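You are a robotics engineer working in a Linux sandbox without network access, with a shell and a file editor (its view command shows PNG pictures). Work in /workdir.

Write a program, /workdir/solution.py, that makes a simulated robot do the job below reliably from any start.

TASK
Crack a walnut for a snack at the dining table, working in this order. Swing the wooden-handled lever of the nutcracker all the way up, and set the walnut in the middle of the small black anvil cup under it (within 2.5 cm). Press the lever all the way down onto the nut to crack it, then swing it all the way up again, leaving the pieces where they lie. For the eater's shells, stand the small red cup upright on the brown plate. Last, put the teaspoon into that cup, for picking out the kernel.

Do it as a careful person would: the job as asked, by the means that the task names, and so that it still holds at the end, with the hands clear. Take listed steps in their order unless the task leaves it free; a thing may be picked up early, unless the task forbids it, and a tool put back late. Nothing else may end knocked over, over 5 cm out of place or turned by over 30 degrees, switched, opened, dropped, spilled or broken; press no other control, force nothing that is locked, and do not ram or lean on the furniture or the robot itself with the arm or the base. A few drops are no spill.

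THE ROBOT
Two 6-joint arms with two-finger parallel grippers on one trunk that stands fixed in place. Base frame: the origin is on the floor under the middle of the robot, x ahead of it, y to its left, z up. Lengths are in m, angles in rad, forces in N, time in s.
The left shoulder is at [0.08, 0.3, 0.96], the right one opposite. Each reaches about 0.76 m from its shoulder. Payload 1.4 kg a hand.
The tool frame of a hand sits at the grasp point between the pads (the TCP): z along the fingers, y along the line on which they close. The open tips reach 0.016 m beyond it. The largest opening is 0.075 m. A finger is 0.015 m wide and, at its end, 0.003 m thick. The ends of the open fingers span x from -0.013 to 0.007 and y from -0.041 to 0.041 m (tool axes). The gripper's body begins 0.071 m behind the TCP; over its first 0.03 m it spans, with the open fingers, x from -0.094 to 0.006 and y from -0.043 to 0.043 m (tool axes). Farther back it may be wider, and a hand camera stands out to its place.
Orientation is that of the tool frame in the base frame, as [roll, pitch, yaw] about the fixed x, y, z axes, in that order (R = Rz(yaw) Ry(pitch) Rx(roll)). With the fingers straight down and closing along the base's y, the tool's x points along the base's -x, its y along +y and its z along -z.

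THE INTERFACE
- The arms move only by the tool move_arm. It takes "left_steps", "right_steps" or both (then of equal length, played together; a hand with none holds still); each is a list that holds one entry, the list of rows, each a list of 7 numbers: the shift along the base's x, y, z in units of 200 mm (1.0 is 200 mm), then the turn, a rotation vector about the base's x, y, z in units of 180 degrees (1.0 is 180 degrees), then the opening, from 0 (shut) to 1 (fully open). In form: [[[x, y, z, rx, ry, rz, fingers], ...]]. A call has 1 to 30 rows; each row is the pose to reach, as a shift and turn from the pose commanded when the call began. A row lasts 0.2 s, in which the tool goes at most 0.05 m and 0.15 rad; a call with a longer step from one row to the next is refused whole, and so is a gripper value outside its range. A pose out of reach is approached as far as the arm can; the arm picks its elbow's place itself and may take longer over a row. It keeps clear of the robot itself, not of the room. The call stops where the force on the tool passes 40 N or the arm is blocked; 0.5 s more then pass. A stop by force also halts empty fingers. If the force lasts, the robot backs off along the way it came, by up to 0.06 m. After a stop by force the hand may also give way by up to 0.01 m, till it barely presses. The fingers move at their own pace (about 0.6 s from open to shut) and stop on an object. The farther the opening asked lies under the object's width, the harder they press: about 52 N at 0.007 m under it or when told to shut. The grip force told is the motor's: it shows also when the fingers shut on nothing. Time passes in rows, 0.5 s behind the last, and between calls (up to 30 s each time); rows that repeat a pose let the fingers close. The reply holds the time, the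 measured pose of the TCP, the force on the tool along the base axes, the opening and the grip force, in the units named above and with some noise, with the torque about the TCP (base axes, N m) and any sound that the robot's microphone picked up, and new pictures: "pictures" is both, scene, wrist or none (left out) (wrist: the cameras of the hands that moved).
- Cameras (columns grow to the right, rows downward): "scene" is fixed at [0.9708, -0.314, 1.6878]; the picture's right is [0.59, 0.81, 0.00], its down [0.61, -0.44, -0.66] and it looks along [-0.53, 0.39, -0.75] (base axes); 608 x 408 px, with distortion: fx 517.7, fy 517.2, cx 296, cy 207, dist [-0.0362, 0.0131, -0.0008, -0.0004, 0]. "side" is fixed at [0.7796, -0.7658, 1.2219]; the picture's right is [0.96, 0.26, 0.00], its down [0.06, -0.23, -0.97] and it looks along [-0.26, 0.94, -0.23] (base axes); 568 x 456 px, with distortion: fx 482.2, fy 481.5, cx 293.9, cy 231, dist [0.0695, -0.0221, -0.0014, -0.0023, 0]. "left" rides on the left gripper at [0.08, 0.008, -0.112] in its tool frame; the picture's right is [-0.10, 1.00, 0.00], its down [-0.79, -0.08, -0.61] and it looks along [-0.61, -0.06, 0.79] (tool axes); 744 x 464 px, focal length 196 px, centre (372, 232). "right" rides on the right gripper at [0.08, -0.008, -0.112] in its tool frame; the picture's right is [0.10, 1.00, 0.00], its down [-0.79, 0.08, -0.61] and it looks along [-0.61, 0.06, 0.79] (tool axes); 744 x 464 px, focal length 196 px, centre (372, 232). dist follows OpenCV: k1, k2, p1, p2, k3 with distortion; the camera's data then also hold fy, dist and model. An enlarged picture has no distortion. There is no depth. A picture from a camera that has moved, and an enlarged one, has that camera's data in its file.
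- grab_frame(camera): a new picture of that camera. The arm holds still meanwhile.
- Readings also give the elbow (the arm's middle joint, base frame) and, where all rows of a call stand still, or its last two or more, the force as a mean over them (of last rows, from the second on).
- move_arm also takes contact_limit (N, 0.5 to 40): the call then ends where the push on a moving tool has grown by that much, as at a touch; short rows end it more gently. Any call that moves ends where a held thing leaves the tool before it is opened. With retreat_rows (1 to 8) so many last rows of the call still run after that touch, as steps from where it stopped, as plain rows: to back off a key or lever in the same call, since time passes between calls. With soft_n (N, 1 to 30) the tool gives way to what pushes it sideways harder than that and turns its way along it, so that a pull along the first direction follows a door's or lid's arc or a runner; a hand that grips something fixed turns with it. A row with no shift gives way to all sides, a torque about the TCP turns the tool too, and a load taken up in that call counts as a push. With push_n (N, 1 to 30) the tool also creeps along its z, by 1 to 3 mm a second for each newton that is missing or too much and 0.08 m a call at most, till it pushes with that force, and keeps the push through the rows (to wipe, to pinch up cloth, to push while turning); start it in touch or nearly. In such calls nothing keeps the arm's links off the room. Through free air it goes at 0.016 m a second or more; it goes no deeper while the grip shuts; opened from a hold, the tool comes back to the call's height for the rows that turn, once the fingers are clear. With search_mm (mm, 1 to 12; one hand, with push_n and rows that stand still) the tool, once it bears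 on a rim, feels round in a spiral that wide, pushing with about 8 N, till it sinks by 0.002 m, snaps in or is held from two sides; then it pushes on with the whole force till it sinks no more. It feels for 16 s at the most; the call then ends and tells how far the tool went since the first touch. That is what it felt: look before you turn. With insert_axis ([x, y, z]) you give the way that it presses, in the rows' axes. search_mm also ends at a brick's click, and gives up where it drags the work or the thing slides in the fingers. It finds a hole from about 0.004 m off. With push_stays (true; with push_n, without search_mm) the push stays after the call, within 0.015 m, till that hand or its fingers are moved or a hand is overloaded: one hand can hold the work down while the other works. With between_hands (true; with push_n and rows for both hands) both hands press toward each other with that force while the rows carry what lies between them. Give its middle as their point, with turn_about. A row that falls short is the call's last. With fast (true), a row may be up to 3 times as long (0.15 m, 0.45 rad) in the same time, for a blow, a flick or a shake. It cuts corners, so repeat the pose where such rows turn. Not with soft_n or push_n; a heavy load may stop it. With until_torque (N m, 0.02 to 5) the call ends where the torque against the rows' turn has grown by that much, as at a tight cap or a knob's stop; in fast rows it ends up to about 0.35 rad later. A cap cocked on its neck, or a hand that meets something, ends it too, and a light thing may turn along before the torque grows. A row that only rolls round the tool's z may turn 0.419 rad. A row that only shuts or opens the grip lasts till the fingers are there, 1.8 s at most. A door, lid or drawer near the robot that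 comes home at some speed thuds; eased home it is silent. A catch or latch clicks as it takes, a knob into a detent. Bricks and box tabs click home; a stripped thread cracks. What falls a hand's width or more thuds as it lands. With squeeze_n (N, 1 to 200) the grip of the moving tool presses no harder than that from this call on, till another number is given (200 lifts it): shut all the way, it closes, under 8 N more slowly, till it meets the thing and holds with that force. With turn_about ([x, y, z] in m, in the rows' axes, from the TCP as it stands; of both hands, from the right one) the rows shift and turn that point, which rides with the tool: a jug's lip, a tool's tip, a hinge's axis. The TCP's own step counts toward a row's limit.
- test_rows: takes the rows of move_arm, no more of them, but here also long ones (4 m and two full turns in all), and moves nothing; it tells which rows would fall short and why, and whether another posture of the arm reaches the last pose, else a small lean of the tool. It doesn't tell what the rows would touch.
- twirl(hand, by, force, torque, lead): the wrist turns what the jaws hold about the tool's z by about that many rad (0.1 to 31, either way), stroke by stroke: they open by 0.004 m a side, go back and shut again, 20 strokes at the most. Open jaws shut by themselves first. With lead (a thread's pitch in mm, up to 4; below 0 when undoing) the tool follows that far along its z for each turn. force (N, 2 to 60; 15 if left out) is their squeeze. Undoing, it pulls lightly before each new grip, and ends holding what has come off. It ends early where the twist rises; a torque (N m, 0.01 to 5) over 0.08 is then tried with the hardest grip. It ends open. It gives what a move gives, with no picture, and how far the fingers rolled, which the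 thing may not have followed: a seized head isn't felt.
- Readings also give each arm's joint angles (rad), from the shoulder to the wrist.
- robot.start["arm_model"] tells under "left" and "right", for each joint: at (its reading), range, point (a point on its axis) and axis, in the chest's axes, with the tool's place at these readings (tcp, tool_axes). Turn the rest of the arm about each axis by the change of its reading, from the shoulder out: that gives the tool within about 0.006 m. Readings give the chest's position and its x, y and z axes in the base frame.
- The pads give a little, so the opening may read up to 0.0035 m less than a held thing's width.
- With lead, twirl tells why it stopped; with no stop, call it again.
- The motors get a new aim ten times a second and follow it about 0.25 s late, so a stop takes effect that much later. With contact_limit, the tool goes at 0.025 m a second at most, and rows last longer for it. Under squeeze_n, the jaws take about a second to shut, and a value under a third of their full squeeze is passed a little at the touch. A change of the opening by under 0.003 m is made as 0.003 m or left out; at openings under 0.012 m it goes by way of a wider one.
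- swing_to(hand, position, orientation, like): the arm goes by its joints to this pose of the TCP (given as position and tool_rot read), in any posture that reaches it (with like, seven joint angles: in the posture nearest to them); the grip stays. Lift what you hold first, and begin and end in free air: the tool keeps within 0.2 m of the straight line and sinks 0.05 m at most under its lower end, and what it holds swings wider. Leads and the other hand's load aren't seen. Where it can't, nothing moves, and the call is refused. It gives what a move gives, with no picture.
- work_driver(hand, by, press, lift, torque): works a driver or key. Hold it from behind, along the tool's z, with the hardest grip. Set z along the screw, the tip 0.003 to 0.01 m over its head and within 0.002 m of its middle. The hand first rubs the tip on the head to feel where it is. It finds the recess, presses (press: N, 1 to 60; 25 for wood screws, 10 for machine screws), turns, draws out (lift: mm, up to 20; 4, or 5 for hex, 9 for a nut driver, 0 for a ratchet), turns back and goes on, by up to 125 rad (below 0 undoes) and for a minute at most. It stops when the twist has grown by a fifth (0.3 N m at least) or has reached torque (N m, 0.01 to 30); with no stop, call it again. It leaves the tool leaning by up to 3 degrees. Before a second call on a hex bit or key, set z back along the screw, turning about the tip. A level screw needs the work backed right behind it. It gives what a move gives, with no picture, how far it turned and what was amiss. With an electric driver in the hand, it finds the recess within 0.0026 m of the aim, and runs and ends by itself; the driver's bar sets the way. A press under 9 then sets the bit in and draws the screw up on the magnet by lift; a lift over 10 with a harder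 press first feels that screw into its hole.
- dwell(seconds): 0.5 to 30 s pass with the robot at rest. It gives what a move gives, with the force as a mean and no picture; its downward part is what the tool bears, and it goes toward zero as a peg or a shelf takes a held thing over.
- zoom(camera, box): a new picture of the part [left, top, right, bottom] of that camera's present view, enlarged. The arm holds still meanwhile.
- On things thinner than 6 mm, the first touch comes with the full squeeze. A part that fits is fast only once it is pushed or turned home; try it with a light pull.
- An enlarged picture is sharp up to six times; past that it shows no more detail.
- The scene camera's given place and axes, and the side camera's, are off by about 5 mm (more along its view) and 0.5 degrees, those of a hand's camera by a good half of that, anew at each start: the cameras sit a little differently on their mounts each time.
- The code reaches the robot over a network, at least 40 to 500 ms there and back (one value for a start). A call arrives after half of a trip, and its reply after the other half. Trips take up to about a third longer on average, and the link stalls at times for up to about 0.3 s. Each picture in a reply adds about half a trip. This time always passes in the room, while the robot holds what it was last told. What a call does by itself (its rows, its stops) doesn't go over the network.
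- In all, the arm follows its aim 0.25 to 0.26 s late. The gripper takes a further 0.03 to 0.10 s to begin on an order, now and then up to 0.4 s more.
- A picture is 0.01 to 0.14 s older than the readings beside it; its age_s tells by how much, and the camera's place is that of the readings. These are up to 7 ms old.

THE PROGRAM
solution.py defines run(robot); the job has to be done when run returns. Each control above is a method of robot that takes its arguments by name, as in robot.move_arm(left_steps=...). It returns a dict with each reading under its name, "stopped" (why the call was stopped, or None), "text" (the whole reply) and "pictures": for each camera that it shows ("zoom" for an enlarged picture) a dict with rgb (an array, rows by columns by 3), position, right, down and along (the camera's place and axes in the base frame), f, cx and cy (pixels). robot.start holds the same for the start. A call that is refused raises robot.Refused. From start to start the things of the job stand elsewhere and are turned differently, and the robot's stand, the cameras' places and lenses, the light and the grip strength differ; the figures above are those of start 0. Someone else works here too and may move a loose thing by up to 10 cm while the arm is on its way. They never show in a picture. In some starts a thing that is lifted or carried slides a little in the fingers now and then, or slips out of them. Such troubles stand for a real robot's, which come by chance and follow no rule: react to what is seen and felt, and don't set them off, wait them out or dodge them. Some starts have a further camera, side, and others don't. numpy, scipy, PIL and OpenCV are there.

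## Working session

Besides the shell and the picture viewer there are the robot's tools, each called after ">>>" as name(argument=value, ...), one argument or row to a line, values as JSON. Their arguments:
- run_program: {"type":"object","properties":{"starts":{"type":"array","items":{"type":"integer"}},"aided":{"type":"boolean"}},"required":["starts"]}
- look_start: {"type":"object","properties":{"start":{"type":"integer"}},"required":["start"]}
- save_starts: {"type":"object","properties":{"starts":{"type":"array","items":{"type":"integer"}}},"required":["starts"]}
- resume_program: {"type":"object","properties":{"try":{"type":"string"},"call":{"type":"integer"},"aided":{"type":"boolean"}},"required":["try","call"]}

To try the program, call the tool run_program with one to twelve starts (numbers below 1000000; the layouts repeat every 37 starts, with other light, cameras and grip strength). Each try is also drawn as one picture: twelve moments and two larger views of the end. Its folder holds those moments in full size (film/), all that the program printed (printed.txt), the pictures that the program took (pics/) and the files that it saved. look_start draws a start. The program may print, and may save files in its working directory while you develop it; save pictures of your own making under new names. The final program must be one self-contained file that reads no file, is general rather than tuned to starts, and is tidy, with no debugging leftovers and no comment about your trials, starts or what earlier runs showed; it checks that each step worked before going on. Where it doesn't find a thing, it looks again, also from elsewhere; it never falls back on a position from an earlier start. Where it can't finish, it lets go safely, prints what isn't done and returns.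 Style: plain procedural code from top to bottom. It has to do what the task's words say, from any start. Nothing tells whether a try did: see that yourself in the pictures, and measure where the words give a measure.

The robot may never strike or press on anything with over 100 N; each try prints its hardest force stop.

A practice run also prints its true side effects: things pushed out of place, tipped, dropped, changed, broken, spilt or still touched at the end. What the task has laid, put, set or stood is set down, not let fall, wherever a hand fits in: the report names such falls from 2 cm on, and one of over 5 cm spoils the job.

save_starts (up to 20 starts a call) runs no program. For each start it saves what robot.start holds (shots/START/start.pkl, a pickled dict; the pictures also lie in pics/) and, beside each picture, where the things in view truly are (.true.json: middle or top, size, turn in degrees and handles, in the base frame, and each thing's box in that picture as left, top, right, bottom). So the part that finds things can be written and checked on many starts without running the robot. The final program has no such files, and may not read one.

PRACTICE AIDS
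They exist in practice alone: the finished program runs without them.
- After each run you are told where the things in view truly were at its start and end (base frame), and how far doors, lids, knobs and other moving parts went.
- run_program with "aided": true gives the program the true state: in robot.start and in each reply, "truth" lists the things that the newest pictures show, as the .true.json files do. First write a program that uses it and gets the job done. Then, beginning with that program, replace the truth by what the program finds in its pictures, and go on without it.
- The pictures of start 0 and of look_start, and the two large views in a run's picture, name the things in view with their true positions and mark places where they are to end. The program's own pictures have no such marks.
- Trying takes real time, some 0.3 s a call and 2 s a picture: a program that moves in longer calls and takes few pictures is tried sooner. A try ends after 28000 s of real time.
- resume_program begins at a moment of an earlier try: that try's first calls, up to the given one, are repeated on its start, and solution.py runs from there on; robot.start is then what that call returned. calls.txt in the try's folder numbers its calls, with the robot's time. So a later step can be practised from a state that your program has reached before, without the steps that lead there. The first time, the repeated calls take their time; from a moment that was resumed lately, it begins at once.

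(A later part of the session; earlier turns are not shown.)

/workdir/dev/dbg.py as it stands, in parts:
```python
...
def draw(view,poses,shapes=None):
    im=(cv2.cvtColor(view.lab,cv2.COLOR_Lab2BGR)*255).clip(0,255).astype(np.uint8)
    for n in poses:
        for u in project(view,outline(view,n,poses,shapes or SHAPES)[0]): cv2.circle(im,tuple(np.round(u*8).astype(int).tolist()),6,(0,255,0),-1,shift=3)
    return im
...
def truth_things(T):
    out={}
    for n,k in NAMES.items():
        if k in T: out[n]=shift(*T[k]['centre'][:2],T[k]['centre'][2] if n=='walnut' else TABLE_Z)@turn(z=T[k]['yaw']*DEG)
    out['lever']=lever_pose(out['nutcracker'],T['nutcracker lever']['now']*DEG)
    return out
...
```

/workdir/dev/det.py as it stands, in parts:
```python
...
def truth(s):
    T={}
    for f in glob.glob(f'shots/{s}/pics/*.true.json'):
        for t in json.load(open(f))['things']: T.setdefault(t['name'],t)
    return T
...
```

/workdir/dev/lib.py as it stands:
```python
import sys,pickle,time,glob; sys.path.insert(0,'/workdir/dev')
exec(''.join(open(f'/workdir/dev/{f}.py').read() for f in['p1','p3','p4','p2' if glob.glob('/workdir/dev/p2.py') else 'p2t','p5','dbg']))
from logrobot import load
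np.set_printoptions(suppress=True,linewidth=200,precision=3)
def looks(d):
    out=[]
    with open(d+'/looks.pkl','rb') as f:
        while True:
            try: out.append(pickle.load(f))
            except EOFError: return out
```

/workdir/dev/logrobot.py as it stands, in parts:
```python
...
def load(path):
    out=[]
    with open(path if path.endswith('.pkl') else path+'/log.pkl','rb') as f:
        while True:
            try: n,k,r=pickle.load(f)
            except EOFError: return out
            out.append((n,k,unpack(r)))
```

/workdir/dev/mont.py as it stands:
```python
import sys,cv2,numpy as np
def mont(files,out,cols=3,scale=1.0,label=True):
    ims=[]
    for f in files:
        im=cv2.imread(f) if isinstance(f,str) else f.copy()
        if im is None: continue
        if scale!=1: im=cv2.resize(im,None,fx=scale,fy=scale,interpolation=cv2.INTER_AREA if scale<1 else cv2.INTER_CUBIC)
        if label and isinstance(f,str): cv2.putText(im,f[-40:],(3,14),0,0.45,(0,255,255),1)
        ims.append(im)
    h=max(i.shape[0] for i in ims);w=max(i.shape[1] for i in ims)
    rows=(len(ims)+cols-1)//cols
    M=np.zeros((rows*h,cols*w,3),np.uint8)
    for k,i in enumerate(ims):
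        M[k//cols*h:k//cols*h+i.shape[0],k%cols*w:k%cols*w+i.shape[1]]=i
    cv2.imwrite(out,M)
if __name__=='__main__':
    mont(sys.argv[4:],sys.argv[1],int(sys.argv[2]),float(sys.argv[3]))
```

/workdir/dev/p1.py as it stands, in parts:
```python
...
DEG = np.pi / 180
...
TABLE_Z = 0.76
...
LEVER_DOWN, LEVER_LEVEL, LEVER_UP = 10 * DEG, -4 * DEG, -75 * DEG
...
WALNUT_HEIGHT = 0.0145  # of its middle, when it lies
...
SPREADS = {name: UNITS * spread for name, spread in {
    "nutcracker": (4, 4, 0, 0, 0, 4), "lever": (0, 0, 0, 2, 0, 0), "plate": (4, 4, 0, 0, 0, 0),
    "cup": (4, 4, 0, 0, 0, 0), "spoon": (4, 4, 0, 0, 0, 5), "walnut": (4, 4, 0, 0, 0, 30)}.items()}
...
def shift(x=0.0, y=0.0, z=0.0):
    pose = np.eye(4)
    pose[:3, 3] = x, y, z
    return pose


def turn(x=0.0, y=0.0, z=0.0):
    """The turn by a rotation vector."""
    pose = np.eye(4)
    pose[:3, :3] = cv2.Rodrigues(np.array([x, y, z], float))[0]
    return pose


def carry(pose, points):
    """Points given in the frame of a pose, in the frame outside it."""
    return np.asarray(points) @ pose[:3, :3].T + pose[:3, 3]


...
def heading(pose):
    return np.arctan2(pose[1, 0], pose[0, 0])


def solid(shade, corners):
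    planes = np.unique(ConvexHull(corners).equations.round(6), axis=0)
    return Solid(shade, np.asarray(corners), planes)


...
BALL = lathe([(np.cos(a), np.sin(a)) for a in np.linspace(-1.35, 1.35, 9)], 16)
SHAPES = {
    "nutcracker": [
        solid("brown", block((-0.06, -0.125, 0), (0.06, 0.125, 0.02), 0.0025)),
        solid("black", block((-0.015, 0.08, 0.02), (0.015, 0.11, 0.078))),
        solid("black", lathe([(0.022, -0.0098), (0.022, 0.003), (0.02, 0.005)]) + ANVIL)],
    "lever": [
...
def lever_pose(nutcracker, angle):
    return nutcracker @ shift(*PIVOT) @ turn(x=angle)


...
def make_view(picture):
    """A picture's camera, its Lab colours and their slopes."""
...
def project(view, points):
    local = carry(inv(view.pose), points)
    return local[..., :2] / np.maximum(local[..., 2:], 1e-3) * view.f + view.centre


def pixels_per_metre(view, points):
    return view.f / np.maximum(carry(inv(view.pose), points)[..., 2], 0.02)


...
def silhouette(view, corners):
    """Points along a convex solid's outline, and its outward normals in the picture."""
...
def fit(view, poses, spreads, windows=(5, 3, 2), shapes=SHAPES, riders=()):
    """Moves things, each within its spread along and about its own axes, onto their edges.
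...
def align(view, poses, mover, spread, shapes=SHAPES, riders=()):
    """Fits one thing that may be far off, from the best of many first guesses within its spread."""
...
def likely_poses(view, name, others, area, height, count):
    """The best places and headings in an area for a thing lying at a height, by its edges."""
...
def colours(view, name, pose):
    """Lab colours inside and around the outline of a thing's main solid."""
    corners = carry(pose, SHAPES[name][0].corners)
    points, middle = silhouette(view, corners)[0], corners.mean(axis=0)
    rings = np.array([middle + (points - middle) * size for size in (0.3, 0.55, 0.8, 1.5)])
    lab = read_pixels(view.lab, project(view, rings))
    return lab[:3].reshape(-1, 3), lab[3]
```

```bash
cd /workdir/dev && export OMP_NUM_THREADS=1 OPENBLAS_NUM_THREADS=1 && cat > fake.py <<'E'
import numpy as np, cv2
from logrobot import load
class Fake:
    class Refused(Exception): pass
    def __init__(s,d):
        L=load(d); s.start=L[0][2]; s.n=0
        s.tiles=[r['pictures']['zoom'] for n,k,r in L if n=='zoom' and k['camera']=='scene']
        s.truth={t['name']:t for t in s.start['truth']}
        for n,k,r in L:
            for t in r.get('truth') or []: s.truth[t['name']]=t
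    def zoom(s,camera,box):
        s.n+=1
        p=s.start['pictures']['scene']; l,t,r,b=box; W,H=608,410
        assert 0<=l<r<=608 and 0<=t<b<=408,box
        k=min(W/(r-l),H/(b-t)); f=p['f']*k; cx=W/2+(p['cx']-(l+r)/2)*k; cy=H/2+(p['cy']-(t+b)/2)*k
        out=np.zeros((H,W,3),np.uint8)
        for q in s.tiles:
            a=f/q['f']; M=np.array([[a,0,cx-.5-a*(q['cx']-.5)],[0,a,cy-.5-a*(q['cy']-.5)]])
            im=q['rgb'] if a>0.8 else cv2.GaussianBlur(q['rgb'],(0,0),0.6/a)
            w=cv2.warpAffine(im,M,(W,H),flags=cv2.INTER_LINEAR,borderMode=cv2.BORDER_REPLICATE)
            m=cv2.warpAffine(np.ones(im.shape[:2],np.uint8),M,(W,H),flags=cv2.INTER_NEAREST)>0
            out[m]=w[m]
        return {'pictures':{'zoom':{**{k:p[k] for k in('position','right','down','along')},'rgb':out,'f':f,'cx':cx,'cy':cy}}}
E
cat > t.py <<'E'
from lib import *
from fake import Fake
def close_up(robot, wide, points, margin):
    pixels, reach = project(wide, points), margin * pixels_per_metre(wide, points)[:, None]
    low = np.clip((pixels - reach).min(axis=0), 0, wide.size - 60)
    high = np.clip((pixels + reach).max(axis=0), low + 60, wide.size)
    view = make_view(robot.zoom(camera='scene', box=[int(a) for a in (*low, *high)])["pictures"]["zoom"])
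    return view
out=[]
for d in sorted(glob.glob('/workdir/runs/014_*'))[int(sys.argv[1])::2]:
    R=Fake(d); wide=make_view(R.start['pictures']['scene']); T=truth_things(R.truth); known={}
    tiles=[np.array([[x,y],[x+.3,y+.3]]) for x in (.25,.55) for y in (-.5,-.2,.1,.4)]
    line=d[-3:]
    for n in ['nutcracker','plate','cup','spoon','walnut']:
        t0=time.time(); h=TABLE_Z+(WALNUT_HEIGHT if n=='walnut' else 0); C=[]
        size=np.abs(np.vstack([p.corners for p in SHAPES[n]])).max()
        for a in tiles:
            v=close_up(R,wide,np.array([(x,y,h) for x in a[:,0] for y in a[:,1]]),size)
            for g in likely_poses(v,n,known,a,h,3):
                P={**known,n:g}; s,c=fit(v,P,{n:SPREADS[n]})[n]; C.append((s,c,P[n]))
        C.sort(key=first,reverse=True); res=[]
        for s0,c0,g in C[:6]:
            v=close_up(R,wide,carry(g,np.vstack([p.corners for p in SHAPES[n]])),0.05)
            P={**known,n:g}; align(v,P,n,SPREADS[n]); s,c=fit(v,P,{n:SPREADS[n]})[n]
            full=sum(len(silhouette(v,carry(P[n],p.corners))[0]) for p in SHAPES[n])
            e=norm(P[n][:2,3]-T[n][:2,3]); ye=(heading(P[n])-heading(T[n])+np.pi)%(2*np.pi)-np.pi
            ok=e<.035 and (n not in('spoon','nutcracker') or abs(ye)<.2)
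            i,o=colours(v,n,P[n]); res.append((ok,s0,s,c/full,np.median(i,0),np.median(o,0),P[n],e)); out.append((d[-3:],n)+res[-1])
        g=[i for i,r in enumerate(res) if r[0]]; b=[r[2] for r in res if not r[0]]
        line+=f' | {n[:3]} '+(f'#{g[0]} {res[g[0]][1]:.2f} {res[g[0]][2]:.2f} e{res[g[0]][-1]*1e3:.0f}' if g else 'MISS')+f' ({max(b+[0]):.2f}) {time.time()-t0:.0f}s'
        if g:
            known[n]=res[g[0]][-2]
            if n=='nutcracker': known['lever']=lever_pose(known[n],LEVER_DOWN)
    print(line,flush=True)
pickle.dump(out,open(f'/tmp/det{sys.argv[1]}.pkl','wb'))
E
(python t.py 0 > /tmp/o0 2>&1 & python t.py 1 > /tmp/o1 2>&1; wait); cat /tmp/o0 /tmp/o1
```

```text
111 | nut #0 0.55 0.84 e6 (0.60) 7s | pla #0 0.65 0.68 e8 (0.23) 4s | cup #0 0.61 0.83 e7 (0.31) 4s | spo #0 0.94 0.93 e5 (0.55) 14s | wal #0 0.60 0.76 e6 (0.53) 6s
115 | nut #0 0.66 0.65 e9 (0.46) 8s | pla #0 0.96 0.96 e7 (0.22) 5s | cup #0 0.70 0.69 e8 (0.39) 4s | spo #0 0.91 0.96 e10 (0.41) 13s | wal #0 0.74 0.73 e11 (0.66) 6s
118 | nut #0 0.75 0.74 e18 (0.39) 7s | pla #0 0.76 0.74 e14 (0.27) 5s | cup #0 0.70 0.84 e18 (0.39) 4s | spo #0 0.94 0.89 e20 (0.75) 13s | wal #0 0.46 0.63 e18 (0.36) 6s
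122 | nut #0 0.68 0.69 e5 (0.49) 7s | pla #0 0.75 0.62 e6 (0.32) 5s | cup #0 0.79 0.87 e8 (0.35) 4s | spo #0 0.91 0.91 e6 (0.68) 14s | wal #1 0.65 0.69 e6 (0.73) 6s
126 | nut #0 0.62 0.81 e2 (0.45) 9s | pla #0 1.00 0.99 e2 (0.20) 5s | cup #0 0.91 0.96 e2 (0.26) 5s | spo #0 0.89 0.93 e2 (0.53) 14s | wal #0 0.57 0.62 e3 (0.63) 6s
129 | nut #0 0.71 0.65 e6 (0.51) 7s | pla #0 0.91 0.53 e4 (0.27) 5s | cup #0 0.70 0.84 e2 (0.27) 5s | spo #0 0.91 0.92 e6 (0.56) 15s | wal #0 0.69 0.78 e4 (0.42) 7s
113 | nut #0 0.63 0.64 e6 (0.50) 7s | pla #0 0.99 0.99 e5 (0.22) 5s | cup #0 0.84 0.92 e6 (0.27) 5s | spo #0 0.92 0.96 e7 (0.64) 15s | wal #0 0.68 0.74 e7 (0.59) 6s
117 | nut #0 0.66 0.63 e6 (0.43) 8s | pla #0 0.66 0.69 e5 (0.26) 5s | cup #0 0.92 0.94 e5 (0.28) 4s | spo #0 0.96 0.95 e6 (0.61) 14s | wal #0 0.74 0.79 e5 (0.48) 6s
120 | nut #0 0.62 0.81 e6 (0.42) 8s | pla #0 1.00 0.97 e8 (0.15) 4s | cup #0 0.86 0.88 e10 (0.27) 4s | spo #0 0.95 0.96 e9 (0.60) 15s | wal #0 0.81 0.76 e9 (0.51) 6s
124 | nut #0 0.69 0.70 e6 (0.51) 7s | pla #0 0.45 0.51 e3 (0.18) 4s | cup #0 0.83 0.90 e3 (0.30) 4s | spo #0 0.91 0.89 e4 (0.70) 15s | wal #0 0.73 0.73 e8 (0.46) 6s
128 | nut #0 0.62 0.61 e20 (0.40) 7s | pla #0 0.96 0.65 e21 (0.17) 4s | cup #0 0.80 0.83 e20 (0.31) 5s | spo #0 0.96 0.94 e20 (0.52) 14s | wal #0 0.70 0.79 e18 (0.58) 6s
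131 | nut #0 0.63 0.60 e11 (0.41) 7s | pla #0 0.99 0.92 e11 (0.21) 4s | cup #0 0.77 0.88 e14 (0.35) 4s | spo #0 0.94 0.93 e12 (0.59) 14s | wal #2 0.52 0.67 e15 (0.53) 6s
```

```bash
cd /workdir/dev && export OMP_NUM_THREADS=1 OPENBLAS_NUM_THREADS=1 && cat > t2.py <<'E'
from lib import *
from fake import Fake
from mont import mont
exec(open('t.py').read().split('out=[]')[0].split('import Fake')[1])
D=pickle.load(open('/tmp/det0.pkl','rb'))+pickle.load(open('/tmp/det1.pkl','rb'))
for n in ['walnut','spoon']:
    for r in sorted([r for r in D if r[1]==n and (r[2] or r[4]>(0.45 if n=='walnut' else .58))],key=lambda r:(-r[2],-r[4])):
        print(r[0],n,int(r[2]),'%.2f %.2f'%(r[4],r[5]),r[6].round().astype(int),r[7].round().astype(int),r[8][:2,3].round(2))
ims=[]
for s,n in [('129','plate'),('128','plate'),('124','plate'),('131','nutcracker'),('128','nutcracker'),('115','cup'),('118','walnut'),('126','walnut'),('131','walnut')]:
    R=Fake('/workdir/runs/014_start'+s); wide=make_view(R.start['pictures']['scene'])
    r=[r for r in D if r[0]==s and r[1]==n and r[2]][0]
    v=close_up(R,wide,carry(r[8],np.vstack([p.corners for p in SHAPES[n]])),0.05)
    ims.append(draw(v,{n:r[8]}))
mont(ims,'/tmp/a.jpg',3)
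E
python t2.py
```

```text
Traceback (most recent call last):
  File "/workdir/dev/t2.py", line 7, in <module>
    for r in sorted([r for r in D if r[1]==n and (r[2] or r[4]>(0.45 if n=='walnut' else .58))],key=lambda r:(-r[2],-r[4])):
             ~~~~~~^^^^^^^^^^^^^^^^^^^^^^^^^^^^^^^^^^^^^^^^^^^^^^^^^^^^^^^^^^^^^^^^^^^^^^^^^^^^^^^^^^^^^^^^^^^^^^^^^^^^^^^^
  File "/workdir/dev/t2.py", line 7, in <lambda>
    for r in sorted([r for r in D if r[1]==n and (r[2] or r[4]>(0.45 if n=='walnut' else .58))],key=lambda r:(-r[2],-r[4])):
                                                                                                              ^^^^^
TypeError: The numpy boolean negative, the `-` operator, is not supported, use the `~` operator or the logical_not function instead.
```

View /tmp/a.jpg

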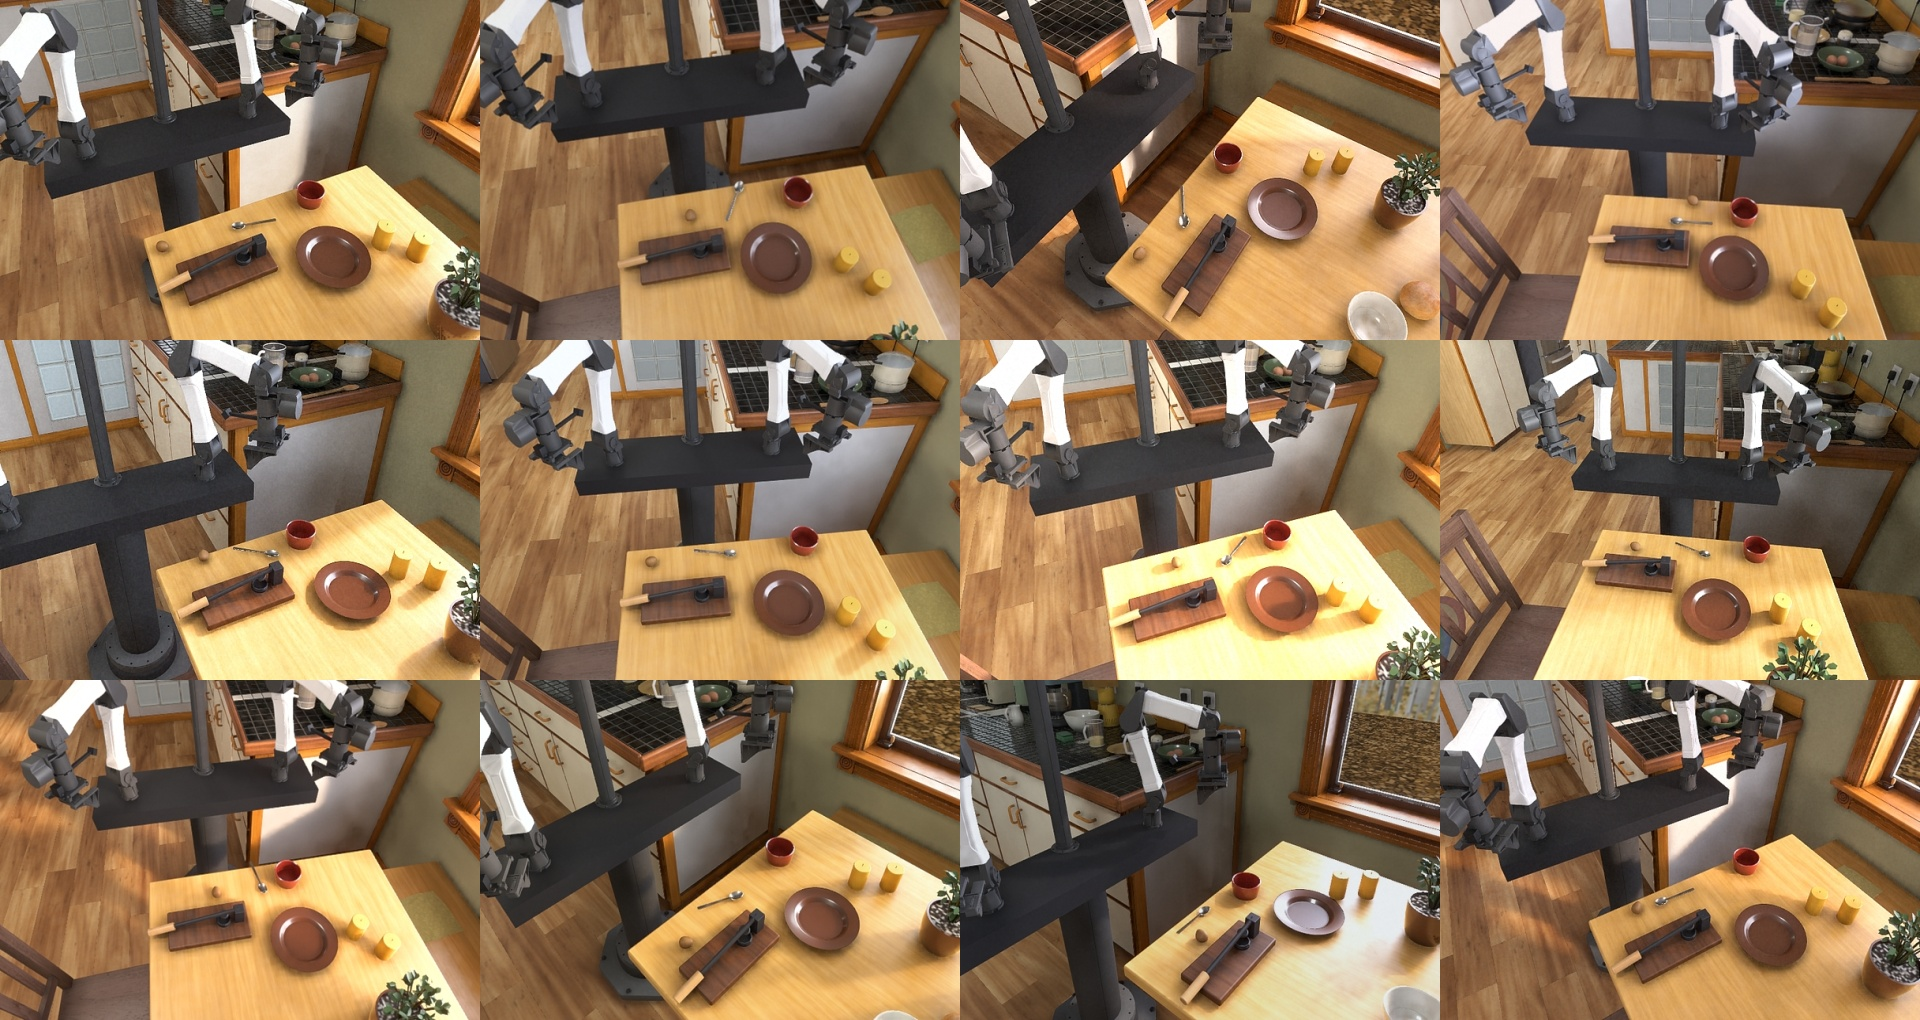

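```bash
cd /workdir/dev && export OMP_NUM_THREADS=1 OPENBLAS_NUM_THREADS=1 && sed -i 's/(-r\[2\],-r\[4\])/(-int(r[2]),-r[4])/; s#/tmp/a.jpg.,3)#/tmp/a.jpg'"'"',3,0.75)#' t2.py && python t2.py | sed 's/walnut//; s/spoon/S/; s/  */ /g'
```

```text
128 1 0.79 1.00 [48 13 32] [68 11 45] [ 0.51 -0.11]
117 1 0.79 1.00 [54 13 28] [52 10 27] [0.36 0.21]
129 1 0.78 1.00 [43 12 25] [81 3 37] [0.5 0.05]
111 1 0.76 1.00 [52 13 33] [68 12 45] [ 0.47 -0.15]
120 1 0.76 1.00 [55 12 31] [66 11 42] [ 0.46 -0.16]
113 1 0.74 1.00 [50 11 27] [58 10 38] [ 0.48 -0.03]
124 1 0.73 1.00 [60 12 31] [73 9 44] [ 0.44 -0.09]
115 1 0.73 1.00 [67 16 36] [80 13 49] [ 0.38 -0.16]
122 1 0.69 1.00 [84 11 42] [ 98 -10 41] [ 0.47 -0.03]
131 1 0.67 1.00 [45 13 28] [61 12 41] [ 0.45 -0.1 ]
118 1 0.63 1.00 [67 12 32] [63 11 42] [0.3 0.19]
126 1 0.62 1.00 [54 17 34] [72 15 48] [ 0.49 -0.03]
122 0 0.73 1.00 [61 4 9] [98 -9 36] [0.51 0.12]
115 0 0.66 1.00 [58 3 8] [78 13 45] [ 0.42 -0.01]
126 0 0.63 1.00 [44 4 8] [78 14 49] [0.51 0.13]
113 0 0.59 0.98 [54 1 2] [49 10 28] [0.42 0.14]
128 0 0.58 1.00 [95 -8 38] [96 -4 25] [0.76 0.53]
128 0 0.55 0.99 [93 -7 44] [90 0 37] [0.68 0.46]
131 0 0.53 1.00 [87 3 53] [88 4 43] [0.75 0.49]
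131 0 0.53 1.00 [86 4 58] [85 8 49] [0.68 0.43]
111 0 0.53 1.00 [93 -8 48] [93 -6 39] [0.66 0.48]
120 0 0.51 1.00 [ 95 -11 42] [89 -1 42] [0.76 0.48]
115 0 0.51 1.00 [94 -5 35] [94 1 23] [0.71 0.49]
126 0 0.49 1.00 [ 96 -11 48] [91 -1 44] [0.67 0.4 ]
117 0 0.48 1.00 [79 6 57] [70 11 50] [0.61 0.55]
117 0 0.48 1.00 [77 7 56] [72 11 44] [0.69 0.61]
120 0 0.48 1.01 [83 2 58] [76 10 48] [0.67 0.4 ]
117 0 0.48 1.00 [79 6 58] [73 12 46] [0.6 0.53]
131 0 0.47 1.00 [50 3 4] [66 12 43] [ 0.47 -0.03]
124 0 0.46 1.00 [ 97 -13 50] [91 -3 48] [0.61 0.4 ]
126 0 0.46 1.00 [ 97 -12 47] [90 -1 47] [0.68 0.41]
124 0 0.46 1.00 [56 -8 20] [45 -8 22] [0.76 0.44]
120 S 1 0.96 0.97 [54 1 4] [70 10 41] [0.45 0.05]
113 S 1 0.96 0.98 [51 1 3] [50 10 27] [0.45 0.12]
115 S 1 0.96 0.96 [55 3 8] [78 12 44] [0.39 0.03]
117 S 1 0.95 0.97 [50 2 2] [65 11 36] [0.44 0.21]
128 S 1 0.94 0.96 [52 1 6] [83 8 48] [0.47 0.05]
129 S 1 0.93 0.97 [38 2 3] [75 8 39] [0.43 0.1 ]
131 S 1 0.93 0.97 [43 2 4] [61 12 39] [0.46 0.03]
126 S 1 0.93 0.96 [43 4 8] [75 15 50] [0.45 0.12]
111 S 1 0.93 0.96 [42 1 5] [65 11 42] [0.49 0.13]
129 S 1 0.92 0.97 [37 2 3] [75 8 39] [0.43 0.1 ]
122 S 1 0.91 0.96 [59 3 8] [ 97 -11 44] [0.47 0.16]
124 S 1 0.89 0.97 [42 0 5] [74 9 44] [0.42 0.11]
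118 S 1 0.89 0.96 [49 2 4] [68 10 41] [0.34 0.35]
118 S 0 0.75 0.70 [0 0 0] [0 0 0] [0.61 0.05]
124 S 0 0.70 0.48 [36 14 28] [46 13 28] [ 0.6 -0.09]
122 S 0 0.68 0.78 [0 0 0] [20 0 5] [ 0.68 -0.25]
122 S 0 0.67 0.47 [64 19 44] [65 21 37] [ 0.66 -0.03]
122 S 0 0.67 0.48 [61 19 43] [67 22 38] [ 0.66 -0.09]
124 S 0 0.67 0.43 [36 15 27] [49 11 33] [ 0.6 -0.12]
122 S 0 0.65 0.48 [62 19 43] [67 17 35] [ 0.66 -0.11]
113 S 0 0.64 0.48 [39 10 25] [40 10 25] [ 0.66 -0.05]
113 S 0 0.63 0.48 [41 10 26] [41 10 26] [ 0.66 -0.1 ]
118 S 0 0.63 0.85 [59 10 21] [41 0 0] [0.59 0.05]
113 S 0 0.62 0.48 [39 10 25] [40 11 25] [ 0.66 -0.01]
117 S 0 0.61 0.50 [39 12 26] [43 13 25] [0.6 0.1]
120 S 0 0.60 0.97 [74 11 45] [71 8 42] [0.44 0.01]
120 S 0 0.60 0.51 [39 11 27] [43 12 26] [ 0.66 -0.1 ]
131 S 0 0.59 0.50 [36 12 26] [39 12 25] [ 0.67 -0. ]
118 S 0 0.58 0.97 [57 7 28] [69 10 42] [0.34 0.35]
```

View /tmp/a.jpg

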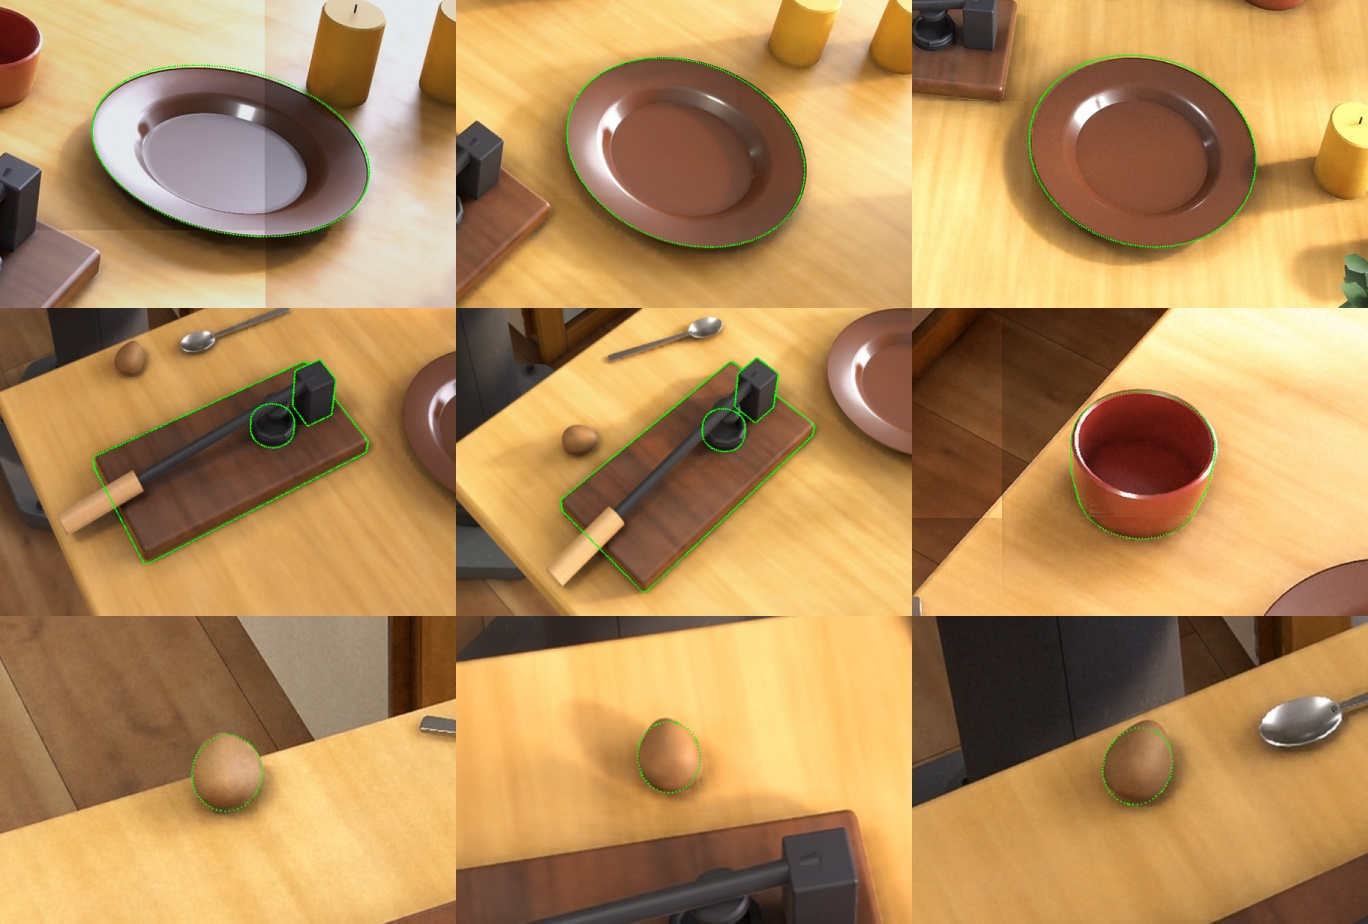

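```bash
cd /workdir/dev && export OMP_NUM_THREADS=1 OPENBLAS_NUM_THREADS=1 && cat > t3.py <<'E'
from lib import *
from fake import Fake
exec(open('t.py').read().split('out=[]')[0].split('import Fake')[1])
D=pickle.load(open('/tmp/det0.pkl','rb'))+pickle.load(open('/tmp/det1.pkl','rb'))
V=[]
for r in D:
    if r[1]=='walnut' and r[2]:
        R=Fake('/workdir/runs/014_start'+r[0]); wide=make_view(R.start['pictures']['scene'])
        V.append((close_up(R,wide,r[8][None,:3,3],0.07),r[8],R.truth['walnut']['yaw']))
def ev(c):
    SHAPES['walnut']=[solid('shell',c)]; S=[];Y=[]
    for v,g,y in V:
        b=[]
        for yaw in range(0,360,45):
            P={'walnut':g@turn(z=yaw*DEG)@shift(-.002)}; s=fit(v,P,{'walnut':SPREADS['walnut']},(5,3,2,2))['walnut'][0]; b.append((s,heading(P['walnut'])/DEG))
        s,h=max(b); S.append(s); Y.append((h-y+180)%360-180)
    return np.mean(S).round(2),np.min(S).round(2),np.round(Y)
print(ev(BALL*(.019,.0158,.0155)))
for rx,r in ((.0158,.0158),(.0168,.0158),(.0162,.0162)):
  for tip,tr in((.0215,.004),(.0215,.008)):
    for z in (0,.004):
        print(rx,r,tip,tr,z,ev(np.vstack([BALL*(rx,r,r*.98),BALL*tr+(tip-tr,0,z)])),flush=True)
E
python t3.py
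```

```text
(np.float64(0.74), np.float64(0.62), array([  -2.,  -12.,   -7.,  179.,  -25.,  172.,   -7.,  162.,  177.,   -9., -178.,  171.]))
0.0158 0.0158 0.0215 0.004 0 (np.float64(0.62), np.float64(0.54), array([  38.,  -42.,  -37., -179.,    1., -171.,  -19.,  -68.,    0., -150.,   38.,  -36.]))
0.0158 0.0158 0.0215 0.004 0.004 (np.float64(0.64), np.float64(0.58), array([  13.,  -31.,   -8., -175.,  -12., -173.,   38.,  -31.,    8.,  178.,    4., -142.]))
0.0158 0.0158 0.0215 0.008 0 (np.float64(0.68), np.float64(0.59), array([  11.,  -27.,  -31.,  179.,  -21., -167.,  -28.,  -52.,   13.,  113.,    4.,  -26.]))
0.0158 0.0158 0.0215 0.008 0.004 (np.float64(0.7), np.float64(0.6), array([   8.,  -23.,   -8., -179.,  -20., -179.,  -28.,  -18.,   -0.,  175.,    6.,  -15.]))
0.0168 0.0158 0.0215 0.004 0 (np.float64(0.66), np.float64(0.57), array([  32.,  -13.,  -34., -179.,   -1.,    1., -164.,  -15.,    9.,  -10.,  -54.,  -31.]))
0.0168 0.0158 0.0215 0.004 0.004 (np.float64(0.67), np.float64(0.62), array([  12.,  -21.,  -39., -176.,  -25.,   -1.,  -33.,  -29.,    5.,   73.,    2.,  -29.]))
0.0168 0.0158 0.0215 0.008 0 (np.float64(0.71), np.float64(0.63), array([  12.,  -21.,  -30., -180.,    4.,   -1., -167.,  -21.,    7.,  -16.,   -1.,  -28.]))
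0.0168 0.0158 0.0215 0.008 0.004 (np.float64(0.73), np.float64(0.67), array([  1., -16., -33., -31., -20., -14., -21., -21.,  -5., 171., -32., -14.]))
0.0162 0.0162 0.0215 0.004 0 (np.float64(0.66), np.float64(0.54), array([ 166.,  -42.,  171., -177.,  -21., -177., -163.,  -12.,  -10.,  -12.,   14.,  -33.]))
0.0162 0.0162 0.0215 0.004 0.004 (np.float64(0.67), np.float64(0.61), array([  10.,  -27., -177., -175.,  -30., -175.,  -37.,  -29.,    7.,  -22.,  -44.,  -25.]))
0.0162 0.0162 0.0215 0.008 0 (np.float64(0.71), np.float64(0.62), array([  14.,  -25.,  -31.,  179.,    5., -179.,  -23.,  -16.,   11.,  -25.,    3.,  -31.]))
0.0162 0.0162 0.0215 0.008 0.004 (np.float64(0.71), np.float64(0.64), array([  1., -22., -35.,  -8., -20., -17., -24., -16.,  -3., -18., -33., -14.]))
```

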